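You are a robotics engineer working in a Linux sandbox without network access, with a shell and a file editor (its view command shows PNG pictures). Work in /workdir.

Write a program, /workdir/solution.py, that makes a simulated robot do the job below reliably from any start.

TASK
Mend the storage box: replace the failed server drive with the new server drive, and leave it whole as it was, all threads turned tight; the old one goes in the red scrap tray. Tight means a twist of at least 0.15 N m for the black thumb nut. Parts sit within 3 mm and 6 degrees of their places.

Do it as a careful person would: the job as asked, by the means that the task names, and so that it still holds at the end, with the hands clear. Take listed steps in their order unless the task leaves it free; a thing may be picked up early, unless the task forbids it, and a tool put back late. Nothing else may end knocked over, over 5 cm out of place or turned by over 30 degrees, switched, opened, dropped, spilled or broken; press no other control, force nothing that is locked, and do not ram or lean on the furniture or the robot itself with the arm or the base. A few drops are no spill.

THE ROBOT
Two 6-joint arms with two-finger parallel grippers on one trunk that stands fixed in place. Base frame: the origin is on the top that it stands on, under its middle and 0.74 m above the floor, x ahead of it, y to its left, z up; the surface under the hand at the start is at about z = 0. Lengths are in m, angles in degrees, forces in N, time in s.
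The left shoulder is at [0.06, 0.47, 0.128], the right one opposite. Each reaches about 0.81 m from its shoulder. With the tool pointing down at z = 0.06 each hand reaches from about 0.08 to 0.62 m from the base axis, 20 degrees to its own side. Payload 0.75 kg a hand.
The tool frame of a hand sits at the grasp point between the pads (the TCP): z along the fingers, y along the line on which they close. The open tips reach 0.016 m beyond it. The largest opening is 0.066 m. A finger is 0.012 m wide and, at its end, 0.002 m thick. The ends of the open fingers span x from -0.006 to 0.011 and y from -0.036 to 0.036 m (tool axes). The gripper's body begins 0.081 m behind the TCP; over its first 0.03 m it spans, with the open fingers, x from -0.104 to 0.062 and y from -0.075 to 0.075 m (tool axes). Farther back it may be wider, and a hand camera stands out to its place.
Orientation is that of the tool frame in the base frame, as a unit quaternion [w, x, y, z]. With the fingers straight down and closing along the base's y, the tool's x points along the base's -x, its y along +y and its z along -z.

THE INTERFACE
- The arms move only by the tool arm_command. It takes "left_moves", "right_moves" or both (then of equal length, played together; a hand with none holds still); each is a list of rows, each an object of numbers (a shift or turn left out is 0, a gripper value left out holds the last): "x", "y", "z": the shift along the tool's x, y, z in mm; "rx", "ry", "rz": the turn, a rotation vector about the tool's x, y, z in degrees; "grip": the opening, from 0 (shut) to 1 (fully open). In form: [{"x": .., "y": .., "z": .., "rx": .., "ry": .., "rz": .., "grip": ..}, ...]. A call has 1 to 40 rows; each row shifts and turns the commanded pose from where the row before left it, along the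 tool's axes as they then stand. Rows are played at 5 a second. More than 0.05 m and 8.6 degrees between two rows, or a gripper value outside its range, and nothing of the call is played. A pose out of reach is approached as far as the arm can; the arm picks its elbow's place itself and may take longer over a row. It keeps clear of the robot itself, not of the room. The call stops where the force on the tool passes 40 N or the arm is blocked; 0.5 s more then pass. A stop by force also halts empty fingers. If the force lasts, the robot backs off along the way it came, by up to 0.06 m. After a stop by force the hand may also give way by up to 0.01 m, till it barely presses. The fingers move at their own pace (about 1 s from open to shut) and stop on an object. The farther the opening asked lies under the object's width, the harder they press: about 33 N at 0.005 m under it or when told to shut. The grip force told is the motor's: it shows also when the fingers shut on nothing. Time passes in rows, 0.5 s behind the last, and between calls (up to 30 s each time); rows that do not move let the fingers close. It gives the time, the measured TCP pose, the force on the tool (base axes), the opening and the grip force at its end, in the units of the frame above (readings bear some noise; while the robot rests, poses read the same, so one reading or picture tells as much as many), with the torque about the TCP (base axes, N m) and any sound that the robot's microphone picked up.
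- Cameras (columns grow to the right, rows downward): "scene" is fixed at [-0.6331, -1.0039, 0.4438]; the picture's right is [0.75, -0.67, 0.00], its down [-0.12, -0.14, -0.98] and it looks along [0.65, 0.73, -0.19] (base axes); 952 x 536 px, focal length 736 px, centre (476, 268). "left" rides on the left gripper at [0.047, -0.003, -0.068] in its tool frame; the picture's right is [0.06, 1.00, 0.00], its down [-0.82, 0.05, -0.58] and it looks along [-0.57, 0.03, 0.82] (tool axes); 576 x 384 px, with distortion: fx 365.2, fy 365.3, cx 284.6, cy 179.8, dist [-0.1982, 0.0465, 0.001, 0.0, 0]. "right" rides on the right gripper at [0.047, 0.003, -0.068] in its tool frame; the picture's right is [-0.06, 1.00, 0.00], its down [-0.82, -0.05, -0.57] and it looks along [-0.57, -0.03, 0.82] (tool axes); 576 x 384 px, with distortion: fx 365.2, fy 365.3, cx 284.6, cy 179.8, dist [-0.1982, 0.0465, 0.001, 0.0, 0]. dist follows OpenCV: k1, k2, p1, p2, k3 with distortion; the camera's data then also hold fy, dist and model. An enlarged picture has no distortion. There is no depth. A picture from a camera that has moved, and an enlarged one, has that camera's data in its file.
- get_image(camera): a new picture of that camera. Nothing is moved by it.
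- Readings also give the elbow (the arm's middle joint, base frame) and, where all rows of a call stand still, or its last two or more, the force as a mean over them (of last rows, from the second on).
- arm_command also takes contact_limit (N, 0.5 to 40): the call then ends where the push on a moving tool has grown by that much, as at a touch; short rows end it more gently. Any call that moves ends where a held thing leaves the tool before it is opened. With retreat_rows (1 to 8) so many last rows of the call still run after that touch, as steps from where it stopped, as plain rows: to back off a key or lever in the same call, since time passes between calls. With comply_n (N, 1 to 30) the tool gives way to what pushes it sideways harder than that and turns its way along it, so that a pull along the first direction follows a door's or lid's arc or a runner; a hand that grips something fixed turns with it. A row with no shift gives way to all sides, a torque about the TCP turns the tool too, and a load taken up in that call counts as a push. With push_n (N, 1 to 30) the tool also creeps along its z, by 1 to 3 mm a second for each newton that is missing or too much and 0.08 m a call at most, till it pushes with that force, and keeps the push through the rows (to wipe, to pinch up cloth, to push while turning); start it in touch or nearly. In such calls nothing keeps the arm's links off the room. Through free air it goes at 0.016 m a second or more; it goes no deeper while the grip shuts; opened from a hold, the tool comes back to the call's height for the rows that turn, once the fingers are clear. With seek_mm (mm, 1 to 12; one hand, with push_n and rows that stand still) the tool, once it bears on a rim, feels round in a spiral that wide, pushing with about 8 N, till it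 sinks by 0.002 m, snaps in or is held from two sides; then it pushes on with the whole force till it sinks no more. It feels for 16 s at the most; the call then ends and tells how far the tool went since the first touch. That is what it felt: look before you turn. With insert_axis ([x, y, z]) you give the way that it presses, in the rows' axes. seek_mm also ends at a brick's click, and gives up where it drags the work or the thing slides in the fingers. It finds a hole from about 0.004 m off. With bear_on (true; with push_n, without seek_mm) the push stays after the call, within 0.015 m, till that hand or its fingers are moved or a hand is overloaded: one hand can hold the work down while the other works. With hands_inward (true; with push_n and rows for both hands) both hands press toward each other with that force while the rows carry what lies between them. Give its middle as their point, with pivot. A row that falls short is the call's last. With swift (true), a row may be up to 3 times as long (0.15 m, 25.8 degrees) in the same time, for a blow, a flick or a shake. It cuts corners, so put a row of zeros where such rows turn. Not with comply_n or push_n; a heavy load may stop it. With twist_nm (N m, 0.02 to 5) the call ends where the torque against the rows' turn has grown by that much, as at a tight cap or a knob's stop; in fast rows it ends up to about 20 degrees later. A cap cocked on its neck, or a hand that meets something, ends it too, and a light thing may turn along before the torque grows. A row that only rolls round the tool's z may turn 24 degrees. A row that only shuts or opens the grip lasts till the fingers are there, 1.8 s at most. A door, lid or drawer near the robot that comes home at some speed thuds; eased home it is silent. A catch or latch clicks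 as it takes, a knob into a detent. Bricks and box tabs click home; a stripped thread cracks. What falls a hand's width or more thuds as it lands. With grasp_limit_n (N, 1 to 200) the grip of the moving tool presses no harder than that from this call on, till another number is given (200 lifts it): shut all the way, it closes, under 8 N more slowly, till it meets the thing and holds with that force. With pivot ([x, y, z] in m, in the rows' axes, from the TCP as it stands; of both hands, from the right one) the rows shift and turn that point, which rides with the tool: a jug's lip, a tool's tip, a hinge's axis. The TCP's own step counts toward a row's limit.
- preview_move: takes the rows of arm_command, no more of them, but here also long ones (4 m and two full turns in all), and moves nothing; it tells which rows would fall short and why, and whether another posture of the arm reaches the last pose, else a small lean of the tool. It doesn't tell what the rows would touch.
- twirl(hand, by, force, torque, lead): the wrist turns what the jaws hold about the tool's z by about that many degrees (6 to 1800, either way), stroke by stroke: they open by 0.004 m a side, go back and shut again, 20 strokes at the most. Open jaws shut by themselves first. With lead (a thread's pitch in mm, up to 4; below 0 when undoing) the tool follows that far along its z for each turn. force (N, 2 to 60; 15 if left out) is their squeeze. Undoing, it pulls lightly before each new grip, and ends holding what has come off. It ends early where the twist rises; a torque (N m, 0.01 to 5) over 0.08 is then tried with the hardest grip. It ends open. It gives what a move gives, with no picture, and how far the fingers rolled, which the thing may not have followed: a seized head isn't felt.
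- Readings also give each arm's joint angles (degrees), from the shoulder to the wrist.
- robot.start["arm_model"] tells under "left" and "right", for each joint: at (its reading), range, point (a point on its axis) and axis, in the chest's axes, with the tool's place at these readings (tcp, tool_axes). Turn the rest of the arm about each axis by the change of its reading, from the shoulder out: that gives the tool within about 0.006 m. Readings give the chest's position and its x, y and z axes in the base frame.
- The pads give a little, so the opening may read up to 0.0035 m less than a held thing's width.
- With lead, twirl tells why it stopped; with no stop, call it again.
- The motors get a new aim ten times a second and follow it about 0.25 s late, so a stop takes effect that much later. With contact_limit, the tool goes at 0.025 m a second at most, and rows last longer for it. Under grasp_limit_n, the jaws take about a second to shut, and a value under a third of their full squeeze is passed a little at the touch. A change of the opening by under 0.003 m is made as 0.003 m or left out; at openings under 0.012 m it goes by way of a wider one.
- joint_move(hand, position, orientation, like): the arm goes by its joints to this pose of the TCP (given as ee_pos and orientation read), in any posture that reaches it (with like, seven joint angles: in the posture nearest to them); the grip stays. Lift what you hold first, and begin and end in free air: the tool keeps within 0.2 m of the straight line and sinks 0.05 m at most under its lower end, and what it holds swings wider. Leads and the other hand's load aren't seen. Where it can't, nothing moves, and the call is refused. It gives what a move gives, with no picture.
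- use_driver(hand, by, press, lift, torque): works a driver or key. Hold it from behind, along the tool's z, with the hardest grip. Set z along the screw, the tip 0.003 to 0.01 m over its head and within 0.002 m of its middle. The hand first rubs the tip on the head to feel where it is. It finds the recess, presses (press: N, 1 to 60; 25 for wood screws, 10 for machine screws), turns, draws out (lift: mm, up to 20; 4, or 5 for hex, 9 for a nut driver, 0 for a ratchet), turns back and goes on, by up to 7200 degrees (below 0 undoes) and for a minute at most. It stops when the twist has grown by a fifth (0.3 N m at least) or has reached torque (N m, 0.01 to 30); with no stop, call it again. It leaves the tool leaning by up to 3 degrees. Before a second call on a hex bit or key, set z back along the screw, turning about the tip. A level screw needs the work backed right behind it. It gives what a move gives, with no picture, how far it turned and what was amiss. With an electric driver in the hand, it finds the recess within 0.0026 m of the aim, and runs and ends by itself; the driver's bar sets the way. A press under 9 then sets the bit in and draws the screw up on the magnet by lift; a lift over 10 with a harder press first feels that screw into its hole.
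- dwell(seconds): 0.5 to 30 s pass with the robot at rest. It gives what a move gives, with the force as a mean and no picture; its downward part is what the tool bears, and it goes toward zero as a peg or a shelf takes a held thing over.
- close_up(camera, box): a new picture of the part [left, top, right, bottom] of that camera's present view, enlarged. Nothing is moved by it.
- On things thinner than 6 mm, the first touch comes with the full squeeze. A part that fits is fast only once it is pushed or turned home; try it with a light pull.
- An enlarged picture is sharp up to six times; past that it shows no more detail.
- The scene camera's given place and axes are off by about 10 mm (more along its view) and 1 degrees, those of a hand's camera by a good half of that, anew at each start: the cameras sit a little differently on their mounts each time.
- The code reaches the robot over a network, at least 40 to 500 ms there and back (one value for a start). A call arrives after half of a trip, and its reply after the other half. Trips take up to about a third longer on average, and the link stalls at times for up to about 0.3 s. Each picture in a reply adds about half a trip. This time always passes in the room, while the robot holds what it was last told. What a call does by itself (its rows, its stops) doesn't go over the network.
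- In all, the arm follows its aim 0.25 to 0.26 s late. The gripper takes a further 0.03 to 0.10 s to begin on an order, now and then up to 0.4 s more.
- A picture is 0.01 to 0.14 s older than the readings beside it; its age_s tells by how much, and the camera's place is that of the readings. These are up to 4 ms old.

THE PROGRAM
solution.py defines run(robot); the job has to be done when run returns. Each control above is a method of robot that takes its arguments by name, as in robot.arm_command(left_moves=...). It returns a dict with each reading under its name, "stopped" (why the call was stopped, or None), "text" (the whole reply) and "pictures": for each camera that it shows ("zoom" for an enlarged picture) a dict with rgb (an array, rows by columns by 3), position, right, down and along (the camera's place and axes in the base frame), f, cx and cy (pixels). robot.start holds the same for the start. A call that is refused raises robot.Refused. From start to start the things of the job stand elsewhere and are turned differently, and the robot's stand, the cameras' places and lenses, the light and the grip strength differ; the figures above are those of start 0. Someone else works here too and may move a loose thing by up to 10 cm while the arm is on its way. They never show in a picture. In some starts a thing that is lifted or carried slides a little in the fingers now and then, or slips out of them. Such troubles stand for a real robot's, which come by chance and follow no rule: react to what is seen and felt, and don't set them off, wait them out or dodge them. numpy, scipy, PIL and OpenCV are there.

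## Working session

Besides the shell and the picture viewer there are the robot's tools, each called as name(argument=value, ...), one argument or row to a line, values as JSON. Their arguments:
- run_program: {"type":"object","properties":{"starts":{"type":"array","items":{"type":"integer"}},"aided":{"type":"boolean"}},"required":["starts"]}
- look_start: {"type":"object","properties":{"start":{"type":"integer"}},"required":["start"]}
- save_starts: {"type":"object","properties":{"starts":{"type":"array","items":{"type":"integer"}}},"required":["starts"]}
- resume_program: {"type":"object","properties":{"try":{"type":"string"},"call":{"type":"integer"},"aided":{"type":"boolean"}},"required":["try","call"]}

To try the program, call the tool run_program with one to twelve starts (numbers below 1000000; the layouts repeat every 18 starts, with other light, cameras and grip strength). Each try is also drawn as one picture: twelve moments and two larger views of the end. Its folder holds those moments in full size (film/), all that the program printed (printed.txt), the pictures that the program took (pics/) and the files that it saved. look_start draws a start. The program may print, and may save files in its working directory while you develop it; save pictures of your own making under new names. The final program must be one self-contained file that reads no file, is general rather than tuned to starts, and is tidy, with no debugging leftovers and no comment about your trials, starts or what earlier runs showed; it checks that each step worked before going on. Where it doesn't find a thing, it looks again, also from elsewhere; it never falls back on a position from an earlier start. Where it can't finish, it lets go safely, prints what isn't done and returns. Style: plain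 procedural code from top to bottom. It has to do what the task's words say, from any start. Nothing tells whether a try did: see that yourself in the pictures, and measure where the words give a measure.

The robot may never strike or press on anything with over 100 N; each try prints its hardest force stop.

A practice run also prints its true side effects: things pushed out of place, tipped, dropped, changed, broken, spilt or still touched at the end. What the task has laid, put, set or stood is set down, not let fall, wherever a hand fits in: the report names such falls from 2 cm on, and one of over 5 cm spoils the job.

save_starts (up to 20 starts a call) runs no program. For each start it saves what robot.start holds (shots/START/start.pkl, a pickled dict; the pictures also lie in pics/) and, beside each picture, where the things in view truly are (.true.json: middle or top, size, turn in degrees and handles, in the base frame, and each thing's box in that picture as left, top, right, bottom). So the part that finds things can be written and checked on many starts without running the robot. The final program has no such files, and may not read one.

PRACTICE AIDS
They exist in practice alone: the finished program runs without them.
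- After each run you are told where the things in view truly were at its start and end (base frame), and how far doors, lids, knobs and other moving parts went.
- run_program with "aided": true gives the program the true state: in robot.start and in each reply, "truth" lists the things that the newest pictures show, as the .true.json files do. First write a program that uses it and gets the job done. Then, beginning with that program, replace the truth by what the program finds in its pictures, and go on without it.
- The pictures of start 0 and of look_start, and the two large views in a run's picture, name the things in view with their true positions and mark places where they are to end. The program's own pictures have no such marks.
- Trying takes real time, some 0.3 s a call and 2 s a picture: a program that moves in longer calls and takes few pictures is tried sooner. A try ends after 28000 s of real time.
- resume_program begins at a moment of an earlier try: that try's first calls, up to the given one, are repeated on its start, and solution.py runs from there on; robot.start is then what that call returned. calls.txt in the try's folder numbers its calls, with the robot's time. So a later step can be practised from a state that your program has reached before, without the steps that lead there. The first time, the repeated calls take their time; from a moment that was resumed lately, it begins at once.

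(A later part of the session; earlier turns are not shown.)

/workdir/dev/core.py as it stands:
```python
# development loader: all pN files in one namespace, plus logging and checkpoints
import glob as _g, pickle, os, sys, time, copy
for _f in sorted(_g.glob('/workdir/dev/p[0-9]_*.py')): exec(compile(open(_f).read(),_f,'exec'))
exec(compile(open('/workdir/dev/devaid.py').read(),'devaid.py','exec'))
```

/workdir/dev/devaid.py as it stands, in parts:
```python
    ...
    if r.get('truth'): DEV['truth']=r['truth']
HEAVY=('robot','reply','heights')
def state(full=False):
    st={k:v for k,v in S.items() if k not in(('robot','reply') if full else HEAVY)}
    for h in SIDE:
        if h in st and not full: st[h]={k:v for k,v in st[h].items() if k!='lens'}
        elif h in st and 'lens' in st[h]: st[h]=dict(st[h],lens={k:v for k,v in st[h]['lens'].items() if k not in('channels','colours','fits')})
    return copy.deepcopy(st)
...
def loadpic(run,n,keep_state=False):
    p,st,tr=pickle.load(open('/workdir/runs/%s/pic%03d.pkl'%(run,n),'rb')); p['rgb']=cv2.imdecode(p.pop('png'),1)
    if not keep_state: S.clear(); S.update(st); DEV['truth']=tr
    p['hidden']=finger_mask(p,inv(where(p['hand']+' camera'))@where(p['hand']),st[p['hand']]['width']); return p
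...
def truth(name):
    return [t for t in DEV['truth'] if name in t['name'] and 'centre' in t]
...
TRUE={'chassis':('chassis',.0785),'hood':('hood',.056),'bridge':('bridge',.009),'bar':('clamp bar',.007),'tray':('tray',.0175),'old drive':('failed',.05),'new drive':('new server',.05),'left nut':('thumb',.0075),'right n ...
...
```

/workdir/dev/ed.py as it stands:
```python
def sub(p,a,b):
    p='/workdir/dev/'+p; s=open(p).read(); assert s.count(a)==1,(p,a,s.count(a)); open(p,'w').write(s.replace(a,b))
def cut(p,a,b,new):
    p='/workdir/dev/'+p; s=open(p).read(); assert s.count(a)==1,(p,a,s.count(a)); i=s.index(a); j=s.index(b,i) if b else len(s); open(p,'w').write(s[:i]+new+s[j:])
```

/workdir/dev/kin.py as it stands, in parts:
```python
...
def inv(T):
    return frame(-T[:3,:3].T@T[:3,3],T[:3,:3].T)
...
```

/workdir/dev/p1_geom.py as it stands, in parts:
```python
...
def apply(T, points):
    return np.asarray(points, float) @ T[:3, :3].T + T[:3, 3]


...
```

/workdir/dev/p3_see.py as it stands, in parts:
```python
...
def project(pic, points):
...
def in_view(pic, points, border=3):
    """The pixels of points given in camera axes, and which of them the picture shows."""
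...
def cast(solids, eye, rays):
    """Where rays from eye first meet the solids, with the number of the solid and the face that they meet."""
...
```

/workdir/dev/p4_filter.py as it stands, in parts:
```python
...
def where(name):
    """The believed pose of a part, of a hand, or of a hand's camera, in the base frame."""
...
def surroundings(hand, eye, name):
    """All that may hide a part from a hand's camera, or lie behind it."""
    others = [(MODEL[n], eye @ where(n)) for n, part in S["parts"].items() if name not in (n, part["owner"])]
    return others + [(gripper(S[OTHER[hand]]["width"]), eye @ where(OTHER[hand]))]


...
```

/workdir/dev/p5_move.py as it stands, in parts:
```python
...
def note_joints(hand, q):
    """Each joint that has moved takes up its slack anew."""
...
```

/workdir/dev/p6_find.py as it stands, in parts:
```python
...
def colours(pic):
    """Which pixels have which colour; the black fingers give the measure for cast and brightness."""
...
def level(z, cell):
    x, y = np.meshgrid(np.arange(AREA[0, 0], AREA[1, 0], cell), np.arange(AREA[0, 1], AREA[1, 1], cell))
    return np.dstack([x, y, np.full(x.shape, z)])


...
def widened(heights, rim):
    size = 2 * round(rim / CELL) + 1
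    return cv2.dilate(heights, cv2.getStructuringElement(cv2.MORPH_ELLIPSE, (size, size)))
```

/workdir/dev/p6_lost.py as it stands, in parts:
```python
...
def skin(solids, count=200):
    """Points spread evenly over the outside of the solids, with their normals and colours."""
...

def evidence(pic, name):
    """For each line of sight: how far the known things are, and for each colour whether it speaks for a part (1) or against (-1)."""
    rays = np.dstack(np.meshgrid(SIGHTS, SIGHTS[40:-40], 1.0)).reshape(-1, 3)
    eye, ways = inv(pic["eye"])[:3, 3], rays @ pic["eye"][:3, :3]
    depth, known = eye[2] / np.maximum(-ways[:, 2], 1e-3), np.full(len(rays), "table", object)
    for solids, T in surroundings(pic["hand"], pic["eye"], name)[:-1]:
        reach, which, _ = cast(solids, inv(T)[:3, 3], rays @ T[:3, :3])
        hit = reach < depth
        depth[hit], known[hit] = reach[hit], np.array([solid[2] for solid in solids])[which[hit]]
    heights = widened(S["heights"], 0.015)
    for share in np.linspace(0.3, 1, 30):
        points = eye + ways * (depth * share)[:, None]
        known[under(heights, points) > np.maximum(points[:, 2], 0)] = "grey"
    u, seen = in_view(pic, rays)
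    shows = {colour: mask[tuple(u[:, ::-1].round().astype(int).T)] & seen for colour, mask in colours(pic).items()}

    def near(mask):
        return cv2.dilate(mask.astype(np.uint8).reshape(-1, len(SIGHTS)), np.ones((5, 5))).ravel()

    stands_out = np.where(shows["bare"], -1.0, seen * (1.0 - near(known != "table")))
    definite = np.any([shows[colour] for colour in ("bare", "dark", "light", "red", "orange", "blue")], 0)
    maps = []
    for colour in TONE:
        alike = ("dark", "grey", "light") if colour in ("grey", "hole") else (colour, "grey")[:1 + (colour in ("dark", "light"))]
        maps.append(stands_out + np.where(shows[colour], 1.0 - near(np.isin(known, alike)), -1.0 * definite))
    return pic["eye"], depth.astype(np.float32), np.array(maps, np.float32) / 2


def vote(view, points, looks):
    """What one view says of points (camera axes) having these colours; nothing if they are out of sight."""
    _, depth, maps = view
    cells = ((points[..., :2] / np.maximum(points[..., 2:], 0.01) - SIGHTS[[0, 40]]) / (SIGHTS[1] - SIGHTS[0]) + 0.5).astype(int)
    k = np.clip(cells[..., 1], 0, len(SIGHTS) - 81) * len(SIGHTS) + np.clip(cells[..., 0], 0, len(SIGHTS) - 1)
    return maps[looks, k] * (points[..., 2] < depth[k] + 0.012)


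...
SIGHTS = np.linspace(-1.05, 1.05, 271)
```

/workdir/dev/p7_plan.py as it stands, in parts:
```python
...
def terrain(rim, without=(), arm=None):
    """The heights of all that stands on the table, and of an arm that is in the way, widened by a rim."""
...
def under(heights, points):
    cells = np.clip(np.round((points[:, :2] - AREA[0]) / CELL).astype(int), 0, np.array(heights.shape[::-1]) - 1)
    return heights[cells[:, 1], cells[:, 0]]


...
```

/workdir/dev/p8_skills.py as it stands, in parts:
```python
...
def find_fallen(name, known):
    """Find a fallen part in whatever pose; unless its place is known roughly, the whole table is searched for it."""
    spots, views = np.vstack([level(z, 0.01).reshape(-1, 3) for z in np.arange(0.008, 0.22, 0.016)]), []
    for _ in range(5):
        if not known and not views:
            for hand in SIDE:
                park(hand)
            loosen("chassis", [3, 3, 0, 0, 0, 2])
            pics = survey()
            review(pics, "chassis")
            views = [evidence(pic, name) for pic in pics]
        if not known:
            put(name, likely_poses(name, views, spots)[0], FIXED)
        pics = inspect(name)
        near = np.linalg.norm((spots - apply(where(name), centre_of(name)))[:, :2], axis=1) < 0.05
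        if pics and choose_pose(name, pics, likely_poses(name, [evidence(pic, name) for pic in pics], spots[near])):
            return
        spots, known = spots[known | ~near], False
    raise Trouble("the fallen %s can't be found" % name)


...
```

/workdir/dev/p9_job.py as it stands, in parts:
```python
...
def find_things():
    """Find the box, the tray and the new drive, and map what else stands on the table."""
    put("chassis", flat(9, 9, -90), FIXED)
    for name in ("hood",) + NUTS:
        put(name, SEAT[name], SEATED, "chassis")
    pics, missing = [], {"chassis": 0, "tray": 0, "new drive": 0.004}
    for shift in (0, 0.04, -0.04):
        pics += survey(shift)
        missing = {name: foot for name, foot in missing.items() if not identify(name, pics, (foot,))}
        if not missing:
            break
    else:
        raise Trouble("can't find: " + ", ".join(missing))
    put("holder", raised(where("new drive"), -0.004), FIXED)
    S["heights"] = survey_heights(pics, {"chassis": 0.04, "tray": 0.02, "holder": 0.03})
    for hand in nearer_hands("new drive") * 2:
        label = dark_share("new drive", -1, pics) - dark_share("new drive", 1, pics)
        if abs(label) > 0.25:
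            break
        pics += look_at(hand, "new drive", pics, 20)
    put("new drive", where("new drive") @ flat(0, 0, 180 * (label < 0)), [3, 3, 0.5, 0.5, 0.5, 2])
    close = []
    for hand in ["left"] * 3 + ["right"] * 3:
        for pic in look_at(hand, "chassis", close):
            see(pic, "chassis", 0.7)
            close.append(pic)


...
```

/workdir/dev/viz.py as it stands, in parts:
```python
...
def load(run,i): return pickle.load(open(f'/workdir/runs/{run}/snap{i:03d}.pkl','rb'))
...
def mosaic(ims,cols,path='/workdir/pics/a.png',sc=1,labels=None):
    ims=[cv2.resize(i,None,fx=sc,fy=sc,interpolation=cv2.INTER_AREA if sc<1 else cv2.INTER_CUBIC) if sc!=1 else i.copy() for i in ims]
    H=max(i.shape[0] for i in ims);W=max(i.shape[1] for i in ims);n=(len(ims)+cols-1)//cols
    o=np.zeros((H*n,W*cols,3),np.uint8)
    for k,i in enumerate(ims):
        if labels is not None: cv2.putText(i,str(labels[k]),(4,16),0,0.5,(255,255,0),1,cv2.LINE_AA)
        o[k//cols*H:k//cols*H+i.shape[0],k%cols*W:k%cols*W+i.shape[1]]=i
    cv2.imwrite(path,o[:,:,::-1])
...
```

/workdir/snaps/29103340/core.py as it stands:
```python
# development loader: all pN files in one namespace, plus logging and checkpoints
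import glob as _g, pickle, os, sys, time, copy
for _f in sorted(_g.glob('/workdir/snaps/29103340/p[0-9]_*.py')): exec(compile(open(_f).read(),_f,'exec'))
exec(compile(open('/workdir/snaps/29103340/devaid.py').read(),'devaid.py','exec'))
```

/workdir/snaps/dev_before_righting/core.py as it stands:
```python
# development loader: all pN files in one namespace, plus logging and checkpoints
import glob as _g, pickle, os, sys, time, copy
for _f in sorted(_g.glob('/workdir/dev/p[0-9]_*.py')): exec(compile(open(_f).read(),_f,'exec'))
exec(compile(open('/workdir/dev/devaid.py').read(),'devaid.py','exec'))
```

run_program(
  starts=[81,82,83,85],
  aided=true,
)

```text
start 81: the program crashed; ended at 1054 s after 508 calls; force stops 0; side effects: none; picture: runs/052_start81/film.png
truly, at the start (base frame, m): storage box chassis middle [0.216, -0.059, 0.079], turned -107.0 degrees; storage box hood middle [0.216, -0.059, 0.125], turned -107.0 degrees; new server drive middle [0.158, -0.295, 0.054], turned -90.0 degrees; black thumb nut middle [0.243, 0.027, 0.158], turned -107.0 degrees; black thumb nut middle [0.19, -0.145, 0.158], turned -107.0 degrees; scrap tray top [0.193, 0.195, 0.004], turned -90.0 degrees; leaflet middle [0.606, -0.254, 0.133], turned -89.0 degrees; red scrap tray middle [0.193, 0.195, 0.018], turned -90.0 degrees
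truly, at the end (base frame, m): storage box chassis middle [0.216, -0.059, 0.079], turned -107.0 degrees; orange clamp bar middle [0.155, -0.74, 0.007], turned 0.0 degrees; fan bridge middle [0.357, -0.359, 0.009], turned 60.0 degrees; storage box hood middle [0.472, -0.667, 0.056], turned 28.0 degrees; server drive middle [0.232, -0.007, 0.066], turned -107.0 degrees; server drive middle [0.222, -0.042, 0.066], turned -107.0 degrees; new server drive middle [0.158, -0.295, 0.054], turned -90.0 degrees; server drive middle [0.201, -0.111, 0.066], turned -107.0 degrees; black thumb nut middle [0.248, 0.06, 0.011], turned 12.0 degrees; black thumb nut middle [0.356, -0.58, 0.008], turned -109.0 degrees; failed server drive middle [0.211, -0.076, 0.066], turned -107.0 degrees; scrap tray top [0.193, 0.195, 0.004], turned -90.0 degrees; leaflet middle [0.606, -0.254, 0.133], turned -89.0 degrees; red scrap tray middle [0.193, 0.195, 0.018], turned -90.0 degrees
left nut: [p122 no t94/0 e117] [p130 no t90/90 e174] [p138 no t83/0 e808] [p146 no t50/0 e132] Traceback (most recent call last):
  File "<frozen runpy>", line 203, in _run_module_as_main
  File "<frozen runpy>", line 88, in _run_code
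  File "solution.py", line 5, in run
    exp_falls(robot,['left nut','right nut','left nut','right nut','bar','bridge','hood','bar'])
    ~~~~~~~~~^^^^^^^^^^^^^^^^^^^^^^^^^^^^^^^^^^^^^^^^^^^^^^^^^^^^^^^^^^^^^^^^^^^^^^^^^^^^^^^^^^^
  File "devaid.py", line 199, in exp_falls
  File "devaid.py", line 81, in g
  File "/workdir/snaps/29103340/p8_skills.py", line 311, in recover
    find_fallen(name, stage > 0)
    ~~~~~~~~~~~^^^^^^^^^^^^^^^^^
  File "devaid.py", line 81, in g
  File "/workdir/snaps/29103340/p8_skills.py", line 94, in find_fallen
    if pics and choose_pose(name, pics, likely_poses(name, [evidence(pic, name) for pic in pics], spots[near])):
                                        ~~~~~~~~~~~~^^^^^^^^^^^^^^^^^^^^^^^^^^^^^^^^^^^^^^^^^^^^^^^^^^^^^^^^^^
  File "/workdir/snaps/29103340/p6_lost.py", line 91, in likely_poses
    places = spots[(len(spots) * rng.random(4000)**2).astype(int)] - turns.apply(points[rng.integers(len(points), size=4000)])
             ~~~~~^^^^^^^^^^^^^^^^^^^^^^^^^^^^^^^^^^^^^^^^^^^^^^^^
IndexError: index 0 is out of bounds for axis 0 with size 0

start 82: the program ran to its end; ended at 3541 s after 1463 calls; force stops 1, the hardest at 48 N; side effects: none; picture: runs/052_start82/film.png
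truly, at the start (base frame, m): storage box chassis middle [0.186, -0.027, 0.079], turned -88.0 degrees; storage box hood middle [0.186, -0.027, 0.125], turned -88.0 degrees; new server drive middle [0.108, -0.295, 0.054], turned -90.0 degrees; black thumb nut middle [0.182, 0.063, 0.158], turned -88.0 degrees; black thumb nut middle [0.19, -0.117, 0.158], turned -88.0 degrees; red scrap tray middle [0.143, 0.195, 0.018], turned -90.0 degrees; leaflet middle [0.316, -0.486, 0.133], turned -84.0 degrees
truly, at the end (base frame, m): storage box chassis middle [0.186, -0.027, 0.079], turned -88.0 degrees; orange clamp bar middle [0.386, 0.084, 0.007], turned 110.0 degrees; fan bridge middle [0.336, 0.334, 0.009], turned -75.0 degrees; storage box hood middle [0.366, -0.118, 0.052], turned 142.0 degrees; server drive middle [0.183, 0.027, 0.066], turned -88.0 degrees; server drive middle [0.185, -0.009, 0.066], turned -88.0 degrees; new server drive middle [0.108, -0.295, 0.054], turned -90.0 degrees; server drive middle [0.188, -0.081, 0.066], turned -88.0 degrees; failed server drive middle [0.186, -0.045, 0.066], turned -88.0 degrees; leaflet middle [0.325, -0.503, 0.133], turned -84.0 degrees; red scrap tray middle [0.143, 0.195, 0.018], turned -90.0 degrees
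step 3 #246 Trouble: the right nut has slipped out of the fingers
[p86 no t56/0 e3] [p94 no t0/0 e214] [p102 no t154/0 e127] [p110 no t133/0 e222] [p118 no t90/0 e310] Trouble: the fallen right nut can't be found
[p150 ok t0/0 e2] left nut: [p213 ok t90/90 e2] TROUBLE #615 p219 the fallen left nut is out of reach; [p245 ok t90/90 e2] TROUBLE #681 p251 the fallen left nut is out of reach; 
right nut: TROUBLE #764 p284 the right arm was stopped: stopped in row 14 (right hand): the force on the tool passed its limit at 48 N (the readings are from after the stop); the commanded pose is now the measured one; [p310 no t90/None eNone] [p318 ok t0/0 e2] done 0
right nut: [p355 no t38/None eNone] [p363 no t118/None eNone] [p371 no t0/None eNone] [p379 no t90/90 e83] [p387 no t168/90 e218] TROUBLE #988 p393 the fallen right nut can't be found; [p419 no t90/90 e564] [p427 no t87/None eNone] [p435 no t0/None eNone] [p443 no t95/None eNone] [p451 no t4/90 e422] TROUBLE #1105 p457 the fallen right nut can't be found; 
bar: [p487 ok t0/0 e1] done 0
bridge: [p520 ok t0/0 e2] done 0
hood: [p554 ok t90/90 e27] TROUBLE #1361 p560 the fingers didn't close on the hood; [p585 no t151/90 e54] [p589 ok t90/90 e2] TROUBLE #1450 p595 the fingers didn't close on the hood; 
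bar: toss failed the bar isn't where it was

start 83: the program crashed; ended at 3072 s after 1165 calls; force stops 0; side effects: none; picture: runs/052_start83/film.png
truly, at the start (base frame, m): storage box chassis middle [0.153, -0.178, 0.079], turned -48.0 degrees; storage box hood middle [0.153, -0.178, 0.125], turned -48.0 degrees; new server drive middle [0.158, -0.345, 0.054], turned -90.0 degrees; black thumb nut middle [0.092, -0.112, 0.158], turned -48.0 degrees; black thumb nut middle [0.213, -0.245, 0.158], turned -48.0 degrees; scrap tray top [0.193, 0.145, 0.004], turned -90.0 degrees; leaflet middle [0.544, -0.352, 0.133], turned -104.0 degrees
truly, at the end (base frame, m): storage box chassis middle [0.152, -0.179, 0.079], turned -48.0 degrees; orange clamp bar middle [0.256, -0.689, 0.007], turned 35.0 degrees; fan bridge middle [0.311, -0.815, 0.009], turned -157.0 degrees; storage box hood middle [0.302, -0.328, 0.051], turned 64.0 degrees; server drive middle [0.116, -0.139, 0.066], turned -48.0 degrees; server drive middle [0.14, -0.166, 0.066], turned -48.0 degrees; new server drive middle [0.158, -0.345, 0.054], turned -90.0 degrees; server drive middle [0.188, -0.219, 0.066], turned -48.0 degrees; black thumb nut middle [0.375, -0.64, 0.008], turned 45.0 degrees; failed server drive middle [0.164, -0.192, 0.066], turned -48.0 degrees; scrap tray top [0.193, 0.145, 0.004], turned -90.0 degrees; leaflet middle [0.544, -0.352, 0.133], turned -104.0 degrees; red scrap tray middle [0.193, 0.145, 0.018], turned -90.0 degrees
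left nut: [p123 ok t0/0 e4] done 0
right nut: [p160 no t0/None eNone] [p168 no t90/None eNone] [p176 no t94/None eNone] [p184 no t101/None eNone] [p192 no t79/None eNone] TROUBLE #565 p198 the fallen right nut can't be found; [p224 no t0/None eNone] [p232 no t151/None eNone] [p240 no t136/None eNone] [p248 no t71/None eNone] [p256 no t50/0 e1104] TROUBLE #682 p262 the fallen right nut can't be found; 
left nut: toss failed the left nut isn't where it was
bar: [p295 ok t180/180 e3] TROUBLE #781 p300 the bar isn't where it was; [p325 ok t180/180 e3] TROUBLE #850 p330 the bar isn't where it was; 
bridge: [p360 no t89/180 e1216] [p364 no t82/180 e1292] [p368 no t54/180 e1256] [p372 no t42/180 e1264] [p376 no t81/180 e1339] TROUBLE #966 p379 the fallen bridge can't be found; [p404 no t65/None eNone] [p408 no t74/None eNone] [p412 no t89/None eNone] [p416 no t85/None eNone] [p420 no t61/None eNone] TROUBLE #1059 p423 the fallen bridge can't be found; 
hood: [p453 no t0/146 e12] [p457 no t0/146 e10] Traceback (most recent call last):
  File "<frozen runpy>", line 203, in _run_module_as_main
  File "<frozen runpy>", line 88, in _run_code
  File "solution.py", line 5, in run
    exp_falls(robot,['left nut','right nut','left nut','right nut','bar','bridge','hood','bar'])
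    ~~~~~~~~~^^^^^^^^^^^^^^^^^^^^^^^^^^^^^^^^^^^^^^^^^^^^^^^^^^^^^^^^^^^^^^^^^^^^^^^^^^^^^^^^^^^
  File "devaid.py", line 199, in exp_falls
  File "devaid.py", line 81, in g
  File "/workdir/snaps/29103340/p8_skills.py", line 311, in recover
    find_fallen(name, stage > 0)
    ~~~~~~~~~~~^^^^^^^^^^^^^^^^^
  File "devaid.py", line 81, in g
  File "/workdir/snaps/29103340/p8_skills.py", line 94, in find_fallen
    if pics and choose_pose(name, pics, likely_poses(name, [evidence(pic, name) for pic in pics], spots[near])):
                                        ~~~~~~~~~~~~^^^^^^^^^^^^^^^^^^^^^^^^^^^^^^^^^^^^^^^^^^^^^^^^^^^^^^^^^^
  File "/workdir/snaps/29103340/p6_lost.py", line 91, in likely_poses
    places = spots[(len(spots) * rng.random(4000)**2).astype(int)] - turns.apply(points[rng.integers(len(points), size=4000)])
             ~~~~~^^^^^^^^^^^^^^^^^^^^^^^^^^^^^^^^^^^^^^^^^^^^^^^^
IndexError: index 0 is out of bounds for axis 0 with size 0

start 85: the program crashed; ended at 2895 s after 1101 calls; force stops 1, the hardest at 45 N; side effects: none; picture: runs/052_start85/film.png
truly, at the start (base frame, m): storage box chassis middle [0.279, -0.038, 0.079], turned -116.0 degrees; storage box hood middle [0.279, -0.038, 0.125], turned -116.0 degrees; new server drive middle [0.208, -0.195, 0.054], turned -90.0 degrees; black thumb nut middle [0.318, 0.043, 0.158], turned -116.0 degrees; black thumb nut middle [0.24, -0.119, 0.158], turned -116.0 degrees; scrap tray top [0.265, 0.187, 0.004], turned 82.0 degrees; red scrap tray middle [0.265, 0.187, 0.018], turned 82.0 degrees; leaflet middle [0.589, -0.172, 0.133], turned -86.0 degrees
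truly, at the end (base frame, m): storage box chassis middle [0.279, -0.038, 0.079], turned -116.0 degrees; orange clamp bar middle [0.379, -0.537, 0.007], turned -94.0 degrees; fan bridge middle [0.493, -0.618, 0.009], turned -151.0 degrees; storage box hood middle [0.267, -0.32, 0.051], turned -129.0 degrees; server drive middle [0.303, 0.011, 0.066], turned -116.0 degrees; server drive middle [0.287, -0.021, 0.066], turned -116.0 degrees; new server drive middle [0.208, -0.195, 0.054], turned -90.0 degrees; server drive middle [0.256, -0.086, 0.066], turned -116.0 degrees; black thumb nut middle [0.486, 0.221, 0.008], turned 64.0 degrees; failed server drive middle [0.271, -0.054, 0.066], turned -116.0 degrees; scrap tray top [0.265, 0.187, 0.004], turned 82.0 degrees; leaflet middle [0.589, -0.171, 0.133], turned -86.0 degrees; red scrap tray middle [0.265, 0.187, 0.018], turned 82.0 degrees
left nut: [p121 ok t90/90 e5] [p134 ok t0/0 e4] done 0
right nut: [p172 no t90/0 e566] [p180 no t91/0 e807] [p188 no t90/90 e299] [p196 no t90/0 e649] [p204 no t98/None eNone] TROUBLE #606 p210 the fallen right nut can't be found; [p236 no t0/0 e515] [p244 no t89/90 e513] [p252 no t61/90 e461] [p260 no t88/90 e392] [p268 no t90/90 e299] TROUBLE #721 p274 the fallen right nut can't be found; 
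left nut: toss failed the left nut isn't where it was
bar: [p307 ok t0/0 e7] done 0
bridge: [p340 ok t180/180 e6] TROUBLE #908 p346 the bridge has slipped out of the fingers; [p371 ok t180/180 e7] [p380 ok t0/0 e9] done 0
hood: [p413 no t0/146 e7] [p417 no t148/146 e13] Traceback (most recent call last):
  File "<frozen runpy>", line 203, in _run_module_as_main
  File "<frozen runpy>", line 88, in _run_code
  File "solution.py", line 5, in run
    exp_falls(robot,['left nut','right nut','left nut','right nut','bar','bridge','hood','bar'])
    ~~~~~~~~~^^^^^^^^^^^^^^^^^^^^^^^^^^^^^^^^^^^^^^^^^^^^^^^^^^^^^^^^^^^^^^^^^^^^^^^^^^^^^^^^^^^
  File "devaid.py", line 199, in exp_falls
  File "devaid.py", line 81, in g
  File "/workdir/snaps/29103340/p8_skills.py", line 311, in recover
    find_fallen(name, stage > 0)
    ~~~~~~~~~~~^^^^^^^^^^^^^^^^^
  File "devaid.py", line 81, in g
  File "/workdir/snaps/29103340/p8_skills.py", line 94, in find_fallen
    if pics and choose_pose(name, pics, likely_poses(name, [evidence(pic, name) for pic in pics], spots[near])):
                                        ~~~~~~~~~~~~^^^^^^^^^^^^^^^^^^^^^^^^^^^^^^^^^^^^^^^^^^^^^^^^^^^^^^^^^^
  File "/workdir/snaps/29103340/p6_lost.py", line 91, in likely_poses
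    places = spots[(len(spots) * rng.random(4000)**2).astype(int)] - turns.apply(points[rng.integers(len(points), size=4000)])
             ~~~~~^^^^^^^^^^^^^^^^^^^^^^^^^^^^^^^^^^^^^^^^^^^^^^^^
IndexError: index 0 is out of bounds for axis 0 with size 0
```

```bash
cd /workdir; for s in 81 82 83 85; do echo == $s; grep -n "FOUND\|TOSS" runs/052_start$s/trace.txt | cut -c1-110; done | head -90; cat dev/t_evi.py
```

```text
== 81
403: ==== TOSS left nut
460:   FOUND left nut [p122 no t94/0 e117] [0.356, -0.58, 0.008]
529:   FOUND left nut [p130 no t90/90 e174] [0.248, 0.06, 0.011]
596:   FOUND left nut [p138 no t83/0 e808] [0.356, -0.58, 0.008]
620:   FOUND left nut [p146 no t50/0 e132] [0.356, -0.58, 0.008]
== 82
341:   FOUND right nut [p86 no t56/0 e3] [0.331, -0.057, 0.008]
389:   FOUND right nut [p94 no t0/0 e214] [0.331, -0.057, 0.008]
420:   FOUND right nut [p102 no t154/0 e127] [0.331, -0.057, 0.008]
451:   FOUND right nut [p110 no t133/0 e222] [0.331, -0.057, 0.008]
537:   FOUND right nut [p118 no t90/0 e310] [0.331, -0.057, 0.008]
611:   FOUND right nut [p150 ok t0/0 e2] [0.331, -0.057, 0.008]
766: ==== TOSS left nut
850:   FOUND left nut [p213 ok t90/90 e2] [0.58, -0.096, 0.011]
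898:   FOUND left nut [p245 ok t90/90 e2] [0.58, -0.096, 0.011]
901: ==== TOSS right nut
1037:   FOUND right nut [p310 no t90/None eNone] None
1113:   FOUND right nut [p318 ok t0/0 e2] [0.003, -0.756, 0.008]
1114: ==== TOSS right nut
1246:   FOUND right nut [p355 no t38/None eNone] None
1285:   FOUND right nut [p363 no t118/None eNone] None
1379:   FOUND right nut [p371 no t0/None eNone] None
1413:   FOUND right nut [p379 no t90/90 e83] [0.58, -0.096, 0.011]
1459:   FOUND right nut [p387 no t168/90 e218] [0.58, -0.096, 0.011]
1552:   FOUND right nut [p419 no t90/90 e564] [0.052, -0.777, 0.011]
1585:   FOUND right nut [p427 no t87/None eNone] None
1631:   FOUND right nut [p435 no t0/None eNone] None
1647:   FOUND right nut [p443 no t95/None eNone] None
1681:   FOUND right nut [p451 no t4/90 e422] [0.58, -0.096, 0.011]
1684: ==== TOSS bar
1789:   FOUND bar [p487 ok t0/0 e1] [0.414, 0.146, 0.007]
1790: ==== TOSS bridge
1893:   FOUND bridge [p520 ok t0/0 e2] [0.336, 0.334, 0.009]
1894: ==== TOSS hood
2030:   FOUND hood [p554 ok t90/90 e27] [0.372, -0.095, 0.052]
2134:   FOUND hood [p585 no t151/90 e54] [0.365, -0.115, 0.052]
2185:   FOUND hood [p589 ok t90/90 e2] [0.365, -0.115, 0.052]
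2216: ==== TOSS bar
== 83
437: ==== TOSS left nut
550:   FOUND left nut [p123 ok t0/0 e4] [0.317, -0.686, 0.008]
551: ==== TOSS right nut
663:   FOUND right nut [p160 no t0/None eNone] None
704:   FOUND right nut [p168 no t90/None eNone] None
715:   FOUND right nut [p176 no t94/None eNone] None
741:   FOUND right nut [p184 no t101/None eNone] None
848:   FOUND right nut [p192 no t79/None eNone] None
901:   FOUND right nut [p224 no t0/None eNone] None
913:   FOUND right nut [p232 no t151/None eNone] None
942:   FOUND right nut [p240 no t136/None eNone] None
985:   FOUND right nut [p248 no t71/None eNone] None
1128:   FOUND right nut [p256 no t50/0 e1104] [0.317, -0.686, 0.008]
1131: ==== TOSS left nut
1150: ==== TOSS bar
1211:   FOUND bar [p295 ok t180/180 e3] [0.256, -0.689, 0.007]
1258:   FOUND bar [p325 ok t180/180 e3] [0.256, -0.689, 0.007]
1269: ==== TOSS bridge
1329:   FOUND bridge [p360 no t89/180 e1216] [0.311, -0.815, 0.009]
1341:   FOUND bridge [p364 no t82/180 e1292] [0.311, -0.815, 0.009]
1355:   FOUND bridge [p368 no t54/180 e1256] [0.311, -0.815, 0.009]
1374:   FOUND bridge [p372 no t42/180 e1264] [0.311, -0.815, 0.009]
1390:   FOUND bridge [p376 no t81/180 e1339] [0.311, -0.815, 0.009]
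1424:   FOUND bridge [p404 no t65/None eNone] None
1439:   FOUND bridge [p408 no t74/None eNone] None
1456:   FOUND bridge [p412 no t89/None eNone] None
1475:   FOUND bridge [p416 no t85/None eNone] None
1491:   FOUND bridge [p420 no t61/None eNone] None
1494: ==== TOSS hood
1568:   FOUND hood [p453 no t0/146 e12] [0.302, -0.328, 0.051]
1597:   FOUND hood [p457 no t0/146 e10] [0.302, -0.328, 0.051]
== 85
379: ==== TOSS left nut
507:   FOUND left nut [p121 ok t90/90 e5] [0.509, 0.381, 0.011]
603:   FOUND left nut [p134 ok t0/0 e4] [0.488, 0.304, 0.008]
604: ==== TOSS right nut
704:   FOUND right nut [p172 no t90/0 e566] [0.488, 0.304, 0.008]
753:   FOUND right nut [p180 no t91/0 e807] [0.488, 0.304, 0.008]
780:   FOUND right nut [p188 no t90/90 e299] [0.386, -0.69, 0.011]
799:   FOUND right nut [p196 no t90/0 e649] [0.488, 0.304, 0.008]
828:   FOUND right nut [p204 no t98/None eNone] None
890:   FOUND right nut [p236 no t0/0 e515] [0.488, 0.304, 0.008]
931:   FOUND right nut [p244 no t89/90 e513] [0.386, -0.69, 0.011]
956:   FOUND right nut [p252 no t61/90 e461] [0.386, -0.69, 0.011]
967:   FOUND right nut [p260 no t88/90 e392] [0.386, -0.69, 0.011]
998:   FOUND right nut [p268 no t90/90 e299] [0.386, -0.69, 0.011]
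1001: ==== TOSS left nut
1020: ==== TOSS bar
1082:   FOUND bar [p307 ok t0/0 e7] [0.378, -0.537, 0.007]
1083: ==== TOSS bridge
import sys
from t_lost import *
from viz import mosaic
ims=[]
for a in sys.argv[1:]:
    run,first,name,col,at=a.split(':'); pics=load_case('044_start'+run,int(first)); at=np.array(eval(at)); n=0
    for p in pics:
        Q=apply(p['eye'],at)
        if in_view(p,Q[None],20)[1][0] and n<3:
            v=evidence(p,name); m=v[2][list(TONE).index(col)].reshape(-1,len(SIGHTS)); u=project(p,Q); n+=1
            c=(Q[:2]/Q[2]-SIGHTS[[0,40]])/(SIGHTS[1]-SIGHTS[0])
            ims+=[cv2.resize(cv2.getRectSubPix(p['rgb'],(200,200),tuple(map(float,u))),(210,210)), cv2.resize(cv2.getRectSubPix(np.dstack([127+127*m]*3).astype(np.uint8),(75,75),tuple(map(float,c))),(210,210))]
    ims+=[np.zeros((210,210,3),np.uint8)]*(6-2*n)
mosaic(ims,6,sc=1,labels=['']*len(ims))
```

```bash
cd /workdir/dev; export OMP_NUM_THREADS=1 OPENBLAS_NUM_THREADS=1; cat > t_surv.py <<'EOF'
# survey-level search offline: t_surv.py run:firstcasepic ...   -> map of gains, pics/a.png
import sys,glob,time
from core import *
import core
from viz import mosaic
def load_survey(run,n):
    name,eyes,poses,st,t=pickle.load(open('/workdir/runs/%s/case%03d.pkl'%(run,n),'rb'))
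    pics=[];ts=[]
    for k in range(n-24,n):
        pics.append(loadpic(run,k)); ts+=truth(TRUE[name][0])
    S.clear(); S.update(st)
    for p in pics: note_joints(p['hand'],p['q']); p['eye']=inv(where(p['hand']+' camera'))
    others=[where(o)[:3,3] for o in NUTS if o!=name]
    ts=[t for t in ts if name not in NUTS or np.linalg.norm(t['centre']-others[0])>0.03]
    return name,pics,(ts[-1] if ts else None),len(ts)
if __name__=='__main__':
  ims=[]
  for a in sys.argv[1:]:
    run,n=a.split(':'); name,pics,t,k=load_survey(run,int(n)); views=[evidence(p,name) for p in pics]
    looks=skin(MODEL[name])[2]
    g=np.array([sum(vote(v,apply(v[0],level(z,0.005).reshape(-1,3))[:,None],np.unique(looks)).max(1) for v in views).reshape(level(z,0.005).shape[:2]) for z in np.arange(0.008,0.22,0.016)])
    im=np.dstack([np.clip(g.max(0)*60,0,255),np.clip(g[0]*60,0,255),np.clip(terrain(0,[name])*1500+60*(terrain(0,[name])>0),0,255)]).astype(np.uint8)
    if t: cv2.circle(im,tuple(int(x) for x in (np.array(t['centre'][:2])-AREA[0])/0.005),8,(255,255,255))
    z,i,j=np.unravel_index(g.argmax(),g.shape)
    print(a,name,t and t['centre'],'in',k,'peak %.1f'%g.max(),level(0.008+z*0.016,0.005)[i,j]*1000)
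    ims.append(cv2.resize(im.transpose(1,0,2)[::-1,::-1].copy(),None,fx=1.5,fy=1.5))
  mosaic(ims,2,sc=1,labels=sys.argv[1:])
EOF
python3 t_surv.py 052_start81:122 052_start82:355 052_start83:160 052_start83:360 052_start85:172 052_start82:310
```

```text
052_start81:122 left nut [0.248, 0.06, 0.011] in 24 peak 4.0 [ 255. -145.    8.]
052_start82:355 right nut [0.052, -0.777, 0.011] in 24 peak 7.0 [ 165. -325.    8.]
052_start83:160 right nut [0.651, -0.851, 0.011] in 14 peak 4.0 [ 210. -290.    8.]
052_start83:360 bridge [0.311, -0.815, 0.009] in 24 peak 4.0 [ 380. -800.    8.]
052_start85:172 right nut [0.386, -0.69, 0.011] in 15 peak 6.0 [ -20. -200.    8.]
052_start82:310 right nut [0.003, -0.756, 0.008] in 3 peak 6.5 [ 165. -330.    8.]
```

View /workdir/pics/a.png

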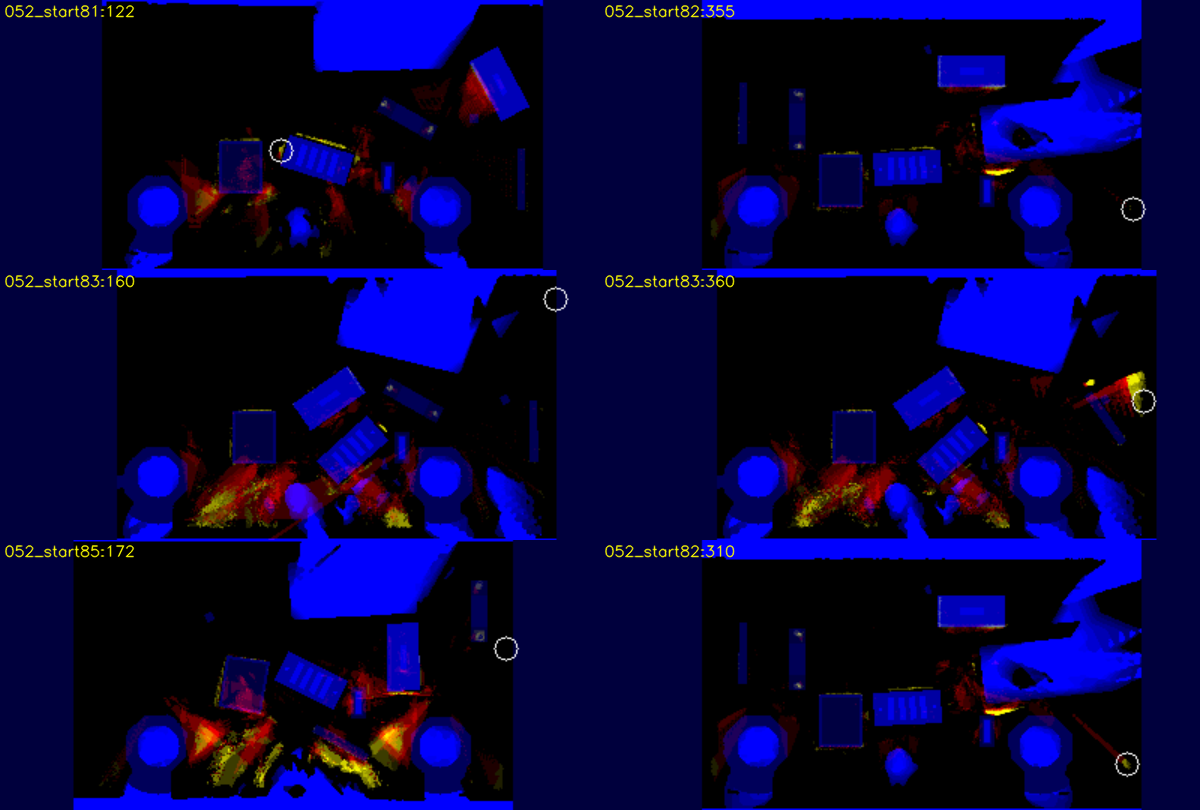

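```bash
cd /workdir/dev; export OMP_NUM_THREADS=1 OPENBLAS_NUM_THREADS=1; cat > /tmp/e4.py <<'EOF'
from ed import *
cut('p6_lost.py','def evidence(','def vote','''def evidence(pic, name, before=None):
    """For each line of sight: how far the known things are, and for each colour whether it speaks for a part (1) or against (-1).

    What else stands on the table is told by an earlier picture from the same place, else by the map.
    """
    rays = np.dstack(np.meshgrid(SIGHTS, SIGHTS[40:-40], 1.0)).reshape(-1, 3)
    eye, ways = inv(pic["eye"])[:3, 3], rays @ pic["eye"][:3, :3]
    depth, known = eye[2] / np.maximum(-ways[:, 2], 1e-3), np.full(len(rays), "table", object)

    def showing(pic, points):
        u, seen = in_view(pic, points)
        return {colour: mask[tuple(u[:, ::-1].round().astype(int).T)] & seen for colour, mask in colours(pic).items()}, seen

    def near(mask):
        return cv2.dilate(mask.astype(np.uint8).reshape(-1, len(SIGHTS)), np.ones((7, 7))).ravel()

    if before:
        known[~showing(before, apply(before["eye"], eye + ways * depth[:, None]))[0]["table"]] = "grey"
    for solids, T in surroundings(pic["hand"], pic["eye"], name)[:-1]:
        reach, which, _ = cast(solids, inv(T)[:3, 3], rays @ T[:3, :3])
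        hit = reach < depth
        depth[hit], known[hit] = reach[hit], np.array([solid[2] for solid in solids])[which[hit]]
    heights = widened(S["heights"], 0.015)
    for share in () if before else np.linspace(0.3, 1, 30):
        points = eye + ways * (depth * share)[:, None]
        known[under(heights, points) > np.maximum(points[:, 2], 0.002)] = "grey"
    shows, seen = showing(pic, rays)
    stands_out = np.where(shows["bare"], -1.0, seen * (1.0 - near(known != "table")))
    definite = np.any([shows[colour] for colour in ("bare", "dark", "light", "red", "orange", "blue")], 0)
    maps = []
    for colour in TONE:
        alike = ("dark", "grey", "light") if colour in ("grey", "hole") else (colour, "grey")[:1 + (colour in ("dark", "light"))]
        maps.append(stands_out + np.where(shows[colour], 1.0 - near(np.isin(known, alike)), -1.0 * definite))
    return pic["eye"], depth.astype(np.float32), np.array(maps, np.float32) / 2


''')
sub('p8_skills.py','''            views = [evidence(pic, name) for pic in pics]
''','''            views = [evidence(pic, name, before) for pic, before in zip(pics, S["survey"])]
''')
sub('p9_job.py','''    put("holder", raised''','''    S["survey"] = pics[:]
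    put("holder", raised''')
sub('devaid.py',"HEAVY=('robot','reply','heights')","HEAVY=('robot','reply','heights','survey')")
sub('devaid.py',"(('robot','reply') if full else HEAVY)}","(('robot','reply','survey') if full else HEAVY)}")
sub('t_surv.py','''    S.clear(); S.update(st)
    for p in pics: note''','''    ref=[loadpic(run,k) for k in range(5,29)]
    S.clear(); S.update(st); S['survey']=ref
    for p in pics+ref: note''')
sub('t_surv.py',"[evidence(p,name) for p in pics]","[evidence(p,name,b) for p,b in zip(pics,S['survey'])]")
EOF
PYTHONPATH=/workdir/dev python3 /tmp/e4.py; python3 t_surv.py 052_start81:122 052_start82:355 052_start83:160 052_start83:360 052_start85:172 052_start82:310
```

```text
052_start81:122 left nut [0.248, 0.06, 0.011] in 24 peak 3.0 [ 450. -625.   24.]
052_start82:355 right nut [0.052, -0.777, 0.011] in 24 peak 3.0 [ 170. -330.    8.]
052_start83:160 right nut [0.651, -0.851, 0.011] in 14 peak 2.0 [ 355. -305.    8.]
052_start83:360 bridge [0.311, -0.815, 0.009] in 24 peak 4.0 [ 400. -785.    8.]
052_start85:172 right nut [0.386, -0.69, 0.011] in 15 peak 2.0 [ 30. -75.  40.]
052_start82:310 right nut [0.003, -0.756, 0.008] in 3 peak 3.0 [ 175. -325.    8.]
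```

View /workdir/pics/a.png

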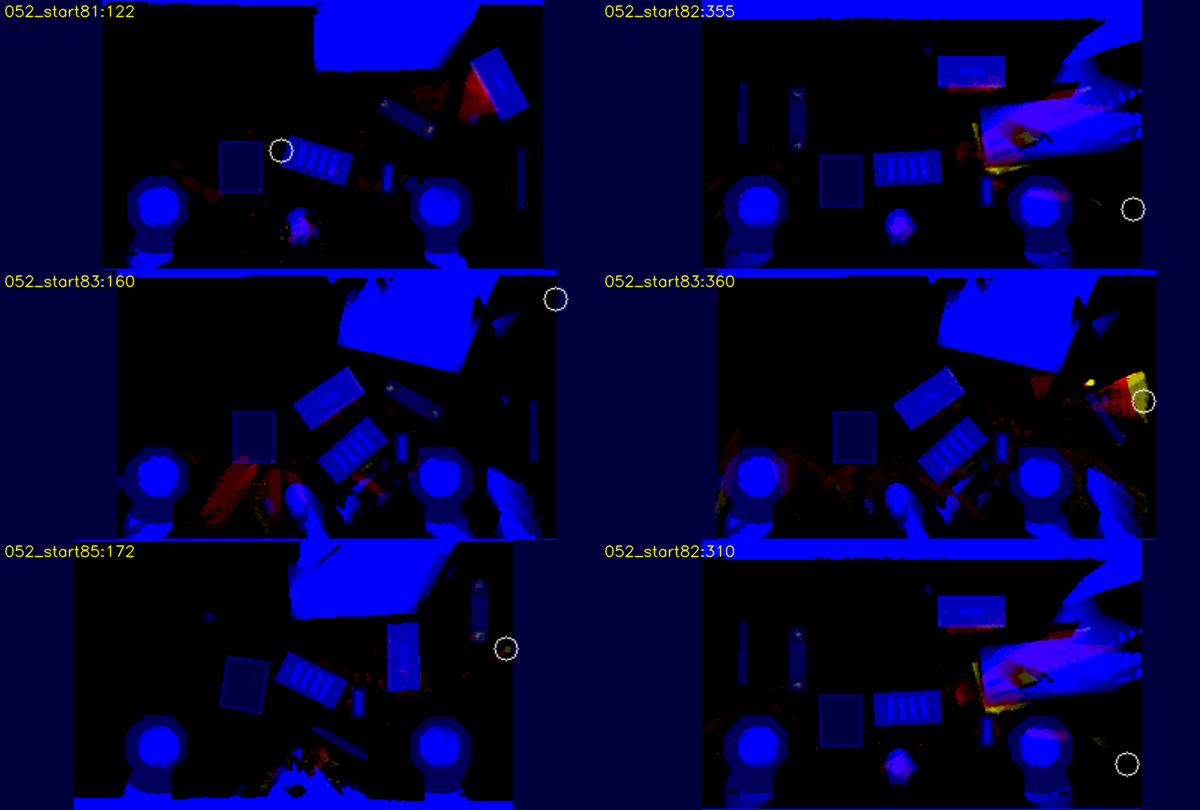

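```bash
cd /workdir/dev; export OMP_NUM_THREADS=1 OPENBLAS_NUM_THREADS=1; cat > t_evi.py <<'EOF'
import sys
from t_surv import *
ims=[]
for a in sys.argv[1:]:
    run,first,col=a.split(':'); name,pics,t,_=load_survey(run,int(first)); at=np.array(t['centre']); n=0
    for p,b in zip(pics,S['survey']):
        Q=apply(p['eye'],at)
        if in_view(p,Q[None],3)[1][0] and n<3:
            v=evidence(p,name,b); m=v[2][list(TONE).index(col)].reshape(-1,len(SIGHTS)); u=project(p,Q); n+=1
            c=(Q[:2]/Q[2]-SIGHTS[[0,40]])/(SIGHTS[1]-SIGHTS[0])
            ims+=[cv2.resize(cv2.getRectSubPix(p['rgb'],(200,200),tuple(map(float,u))),(180,180)), cv2.resize(cv2.getRectSubPix(np.dstack([127+127*m]*3).astype(np.uint8),(75,75),tuple(map(float,c))),(180,180))]
    ims+=[np.zeros((180,180,3),np.uint8)]*(6-2*n)
mosaic(ims,6,sc=1,labels=['']*len(ims))
EOF
python3 t_evi.py 052_start81:122:dark 052_start82:355:dark 052_start83:360:dark 052_start85:172:dark 052_start82:310:dark
```

```text
(no output)
```

View /workdir/pics/a.png

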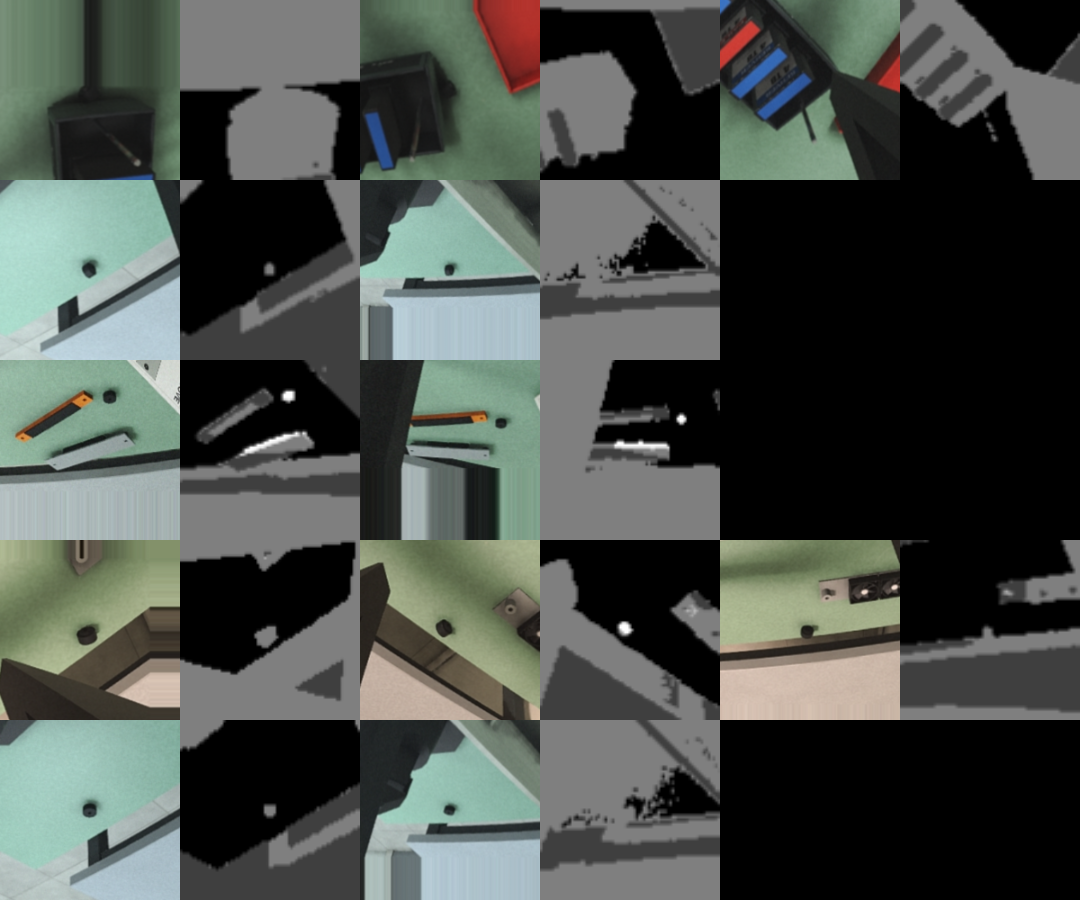

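```bash
cd /workdir/dev; export OMP_NUM_THREADS=1 OPENBLAS_NUM_THREADS=1; cat > /tmp/t.py <<'EOF'
import sys; sys.path.insert(0,'/workdir/dev')
from t_surv import *
ims=[]
for a in sys.argv[1:]:
    run,first=a.split(':'); name,pics,t,_=load_survey(run,int(first)); at=np.array(t['centre']); n=0
    for p,b in zip(pics,S['survey']):
        Q=apply(p['eye'],at)
        if in_view(p,Q[None],3)[1][0] and n<1:
            n+=1; c=colours(b); print(gap(inv(p['eye']),inv(b['eye'])),S[p['hand']]['black'])
            ims+=[p['rgb'],b['rgb'],(np.dstack([c['table'],c['bare'],b['hidden']>0])*255).astype(np.uint8)]
mosaic(ims,3,sc=0.65,labels=['']*len(ims))
EOF
python3 /tmp/t.py 052_start82:355 052_start85:172 052_start83:160
```

```text
[ 151.2354 -495.6364    5.558    -5.1786    0.8514  155.8156] [38. 42. 43.]
[ 156.2473 -477.7056   -2.9482    3.7855    0.9461  158.5047] [39. 34. 29.]
[-81.0805 -11.9949   3.2192   0.014   -2.4926  86.2607] [38. 41. 39.]
```

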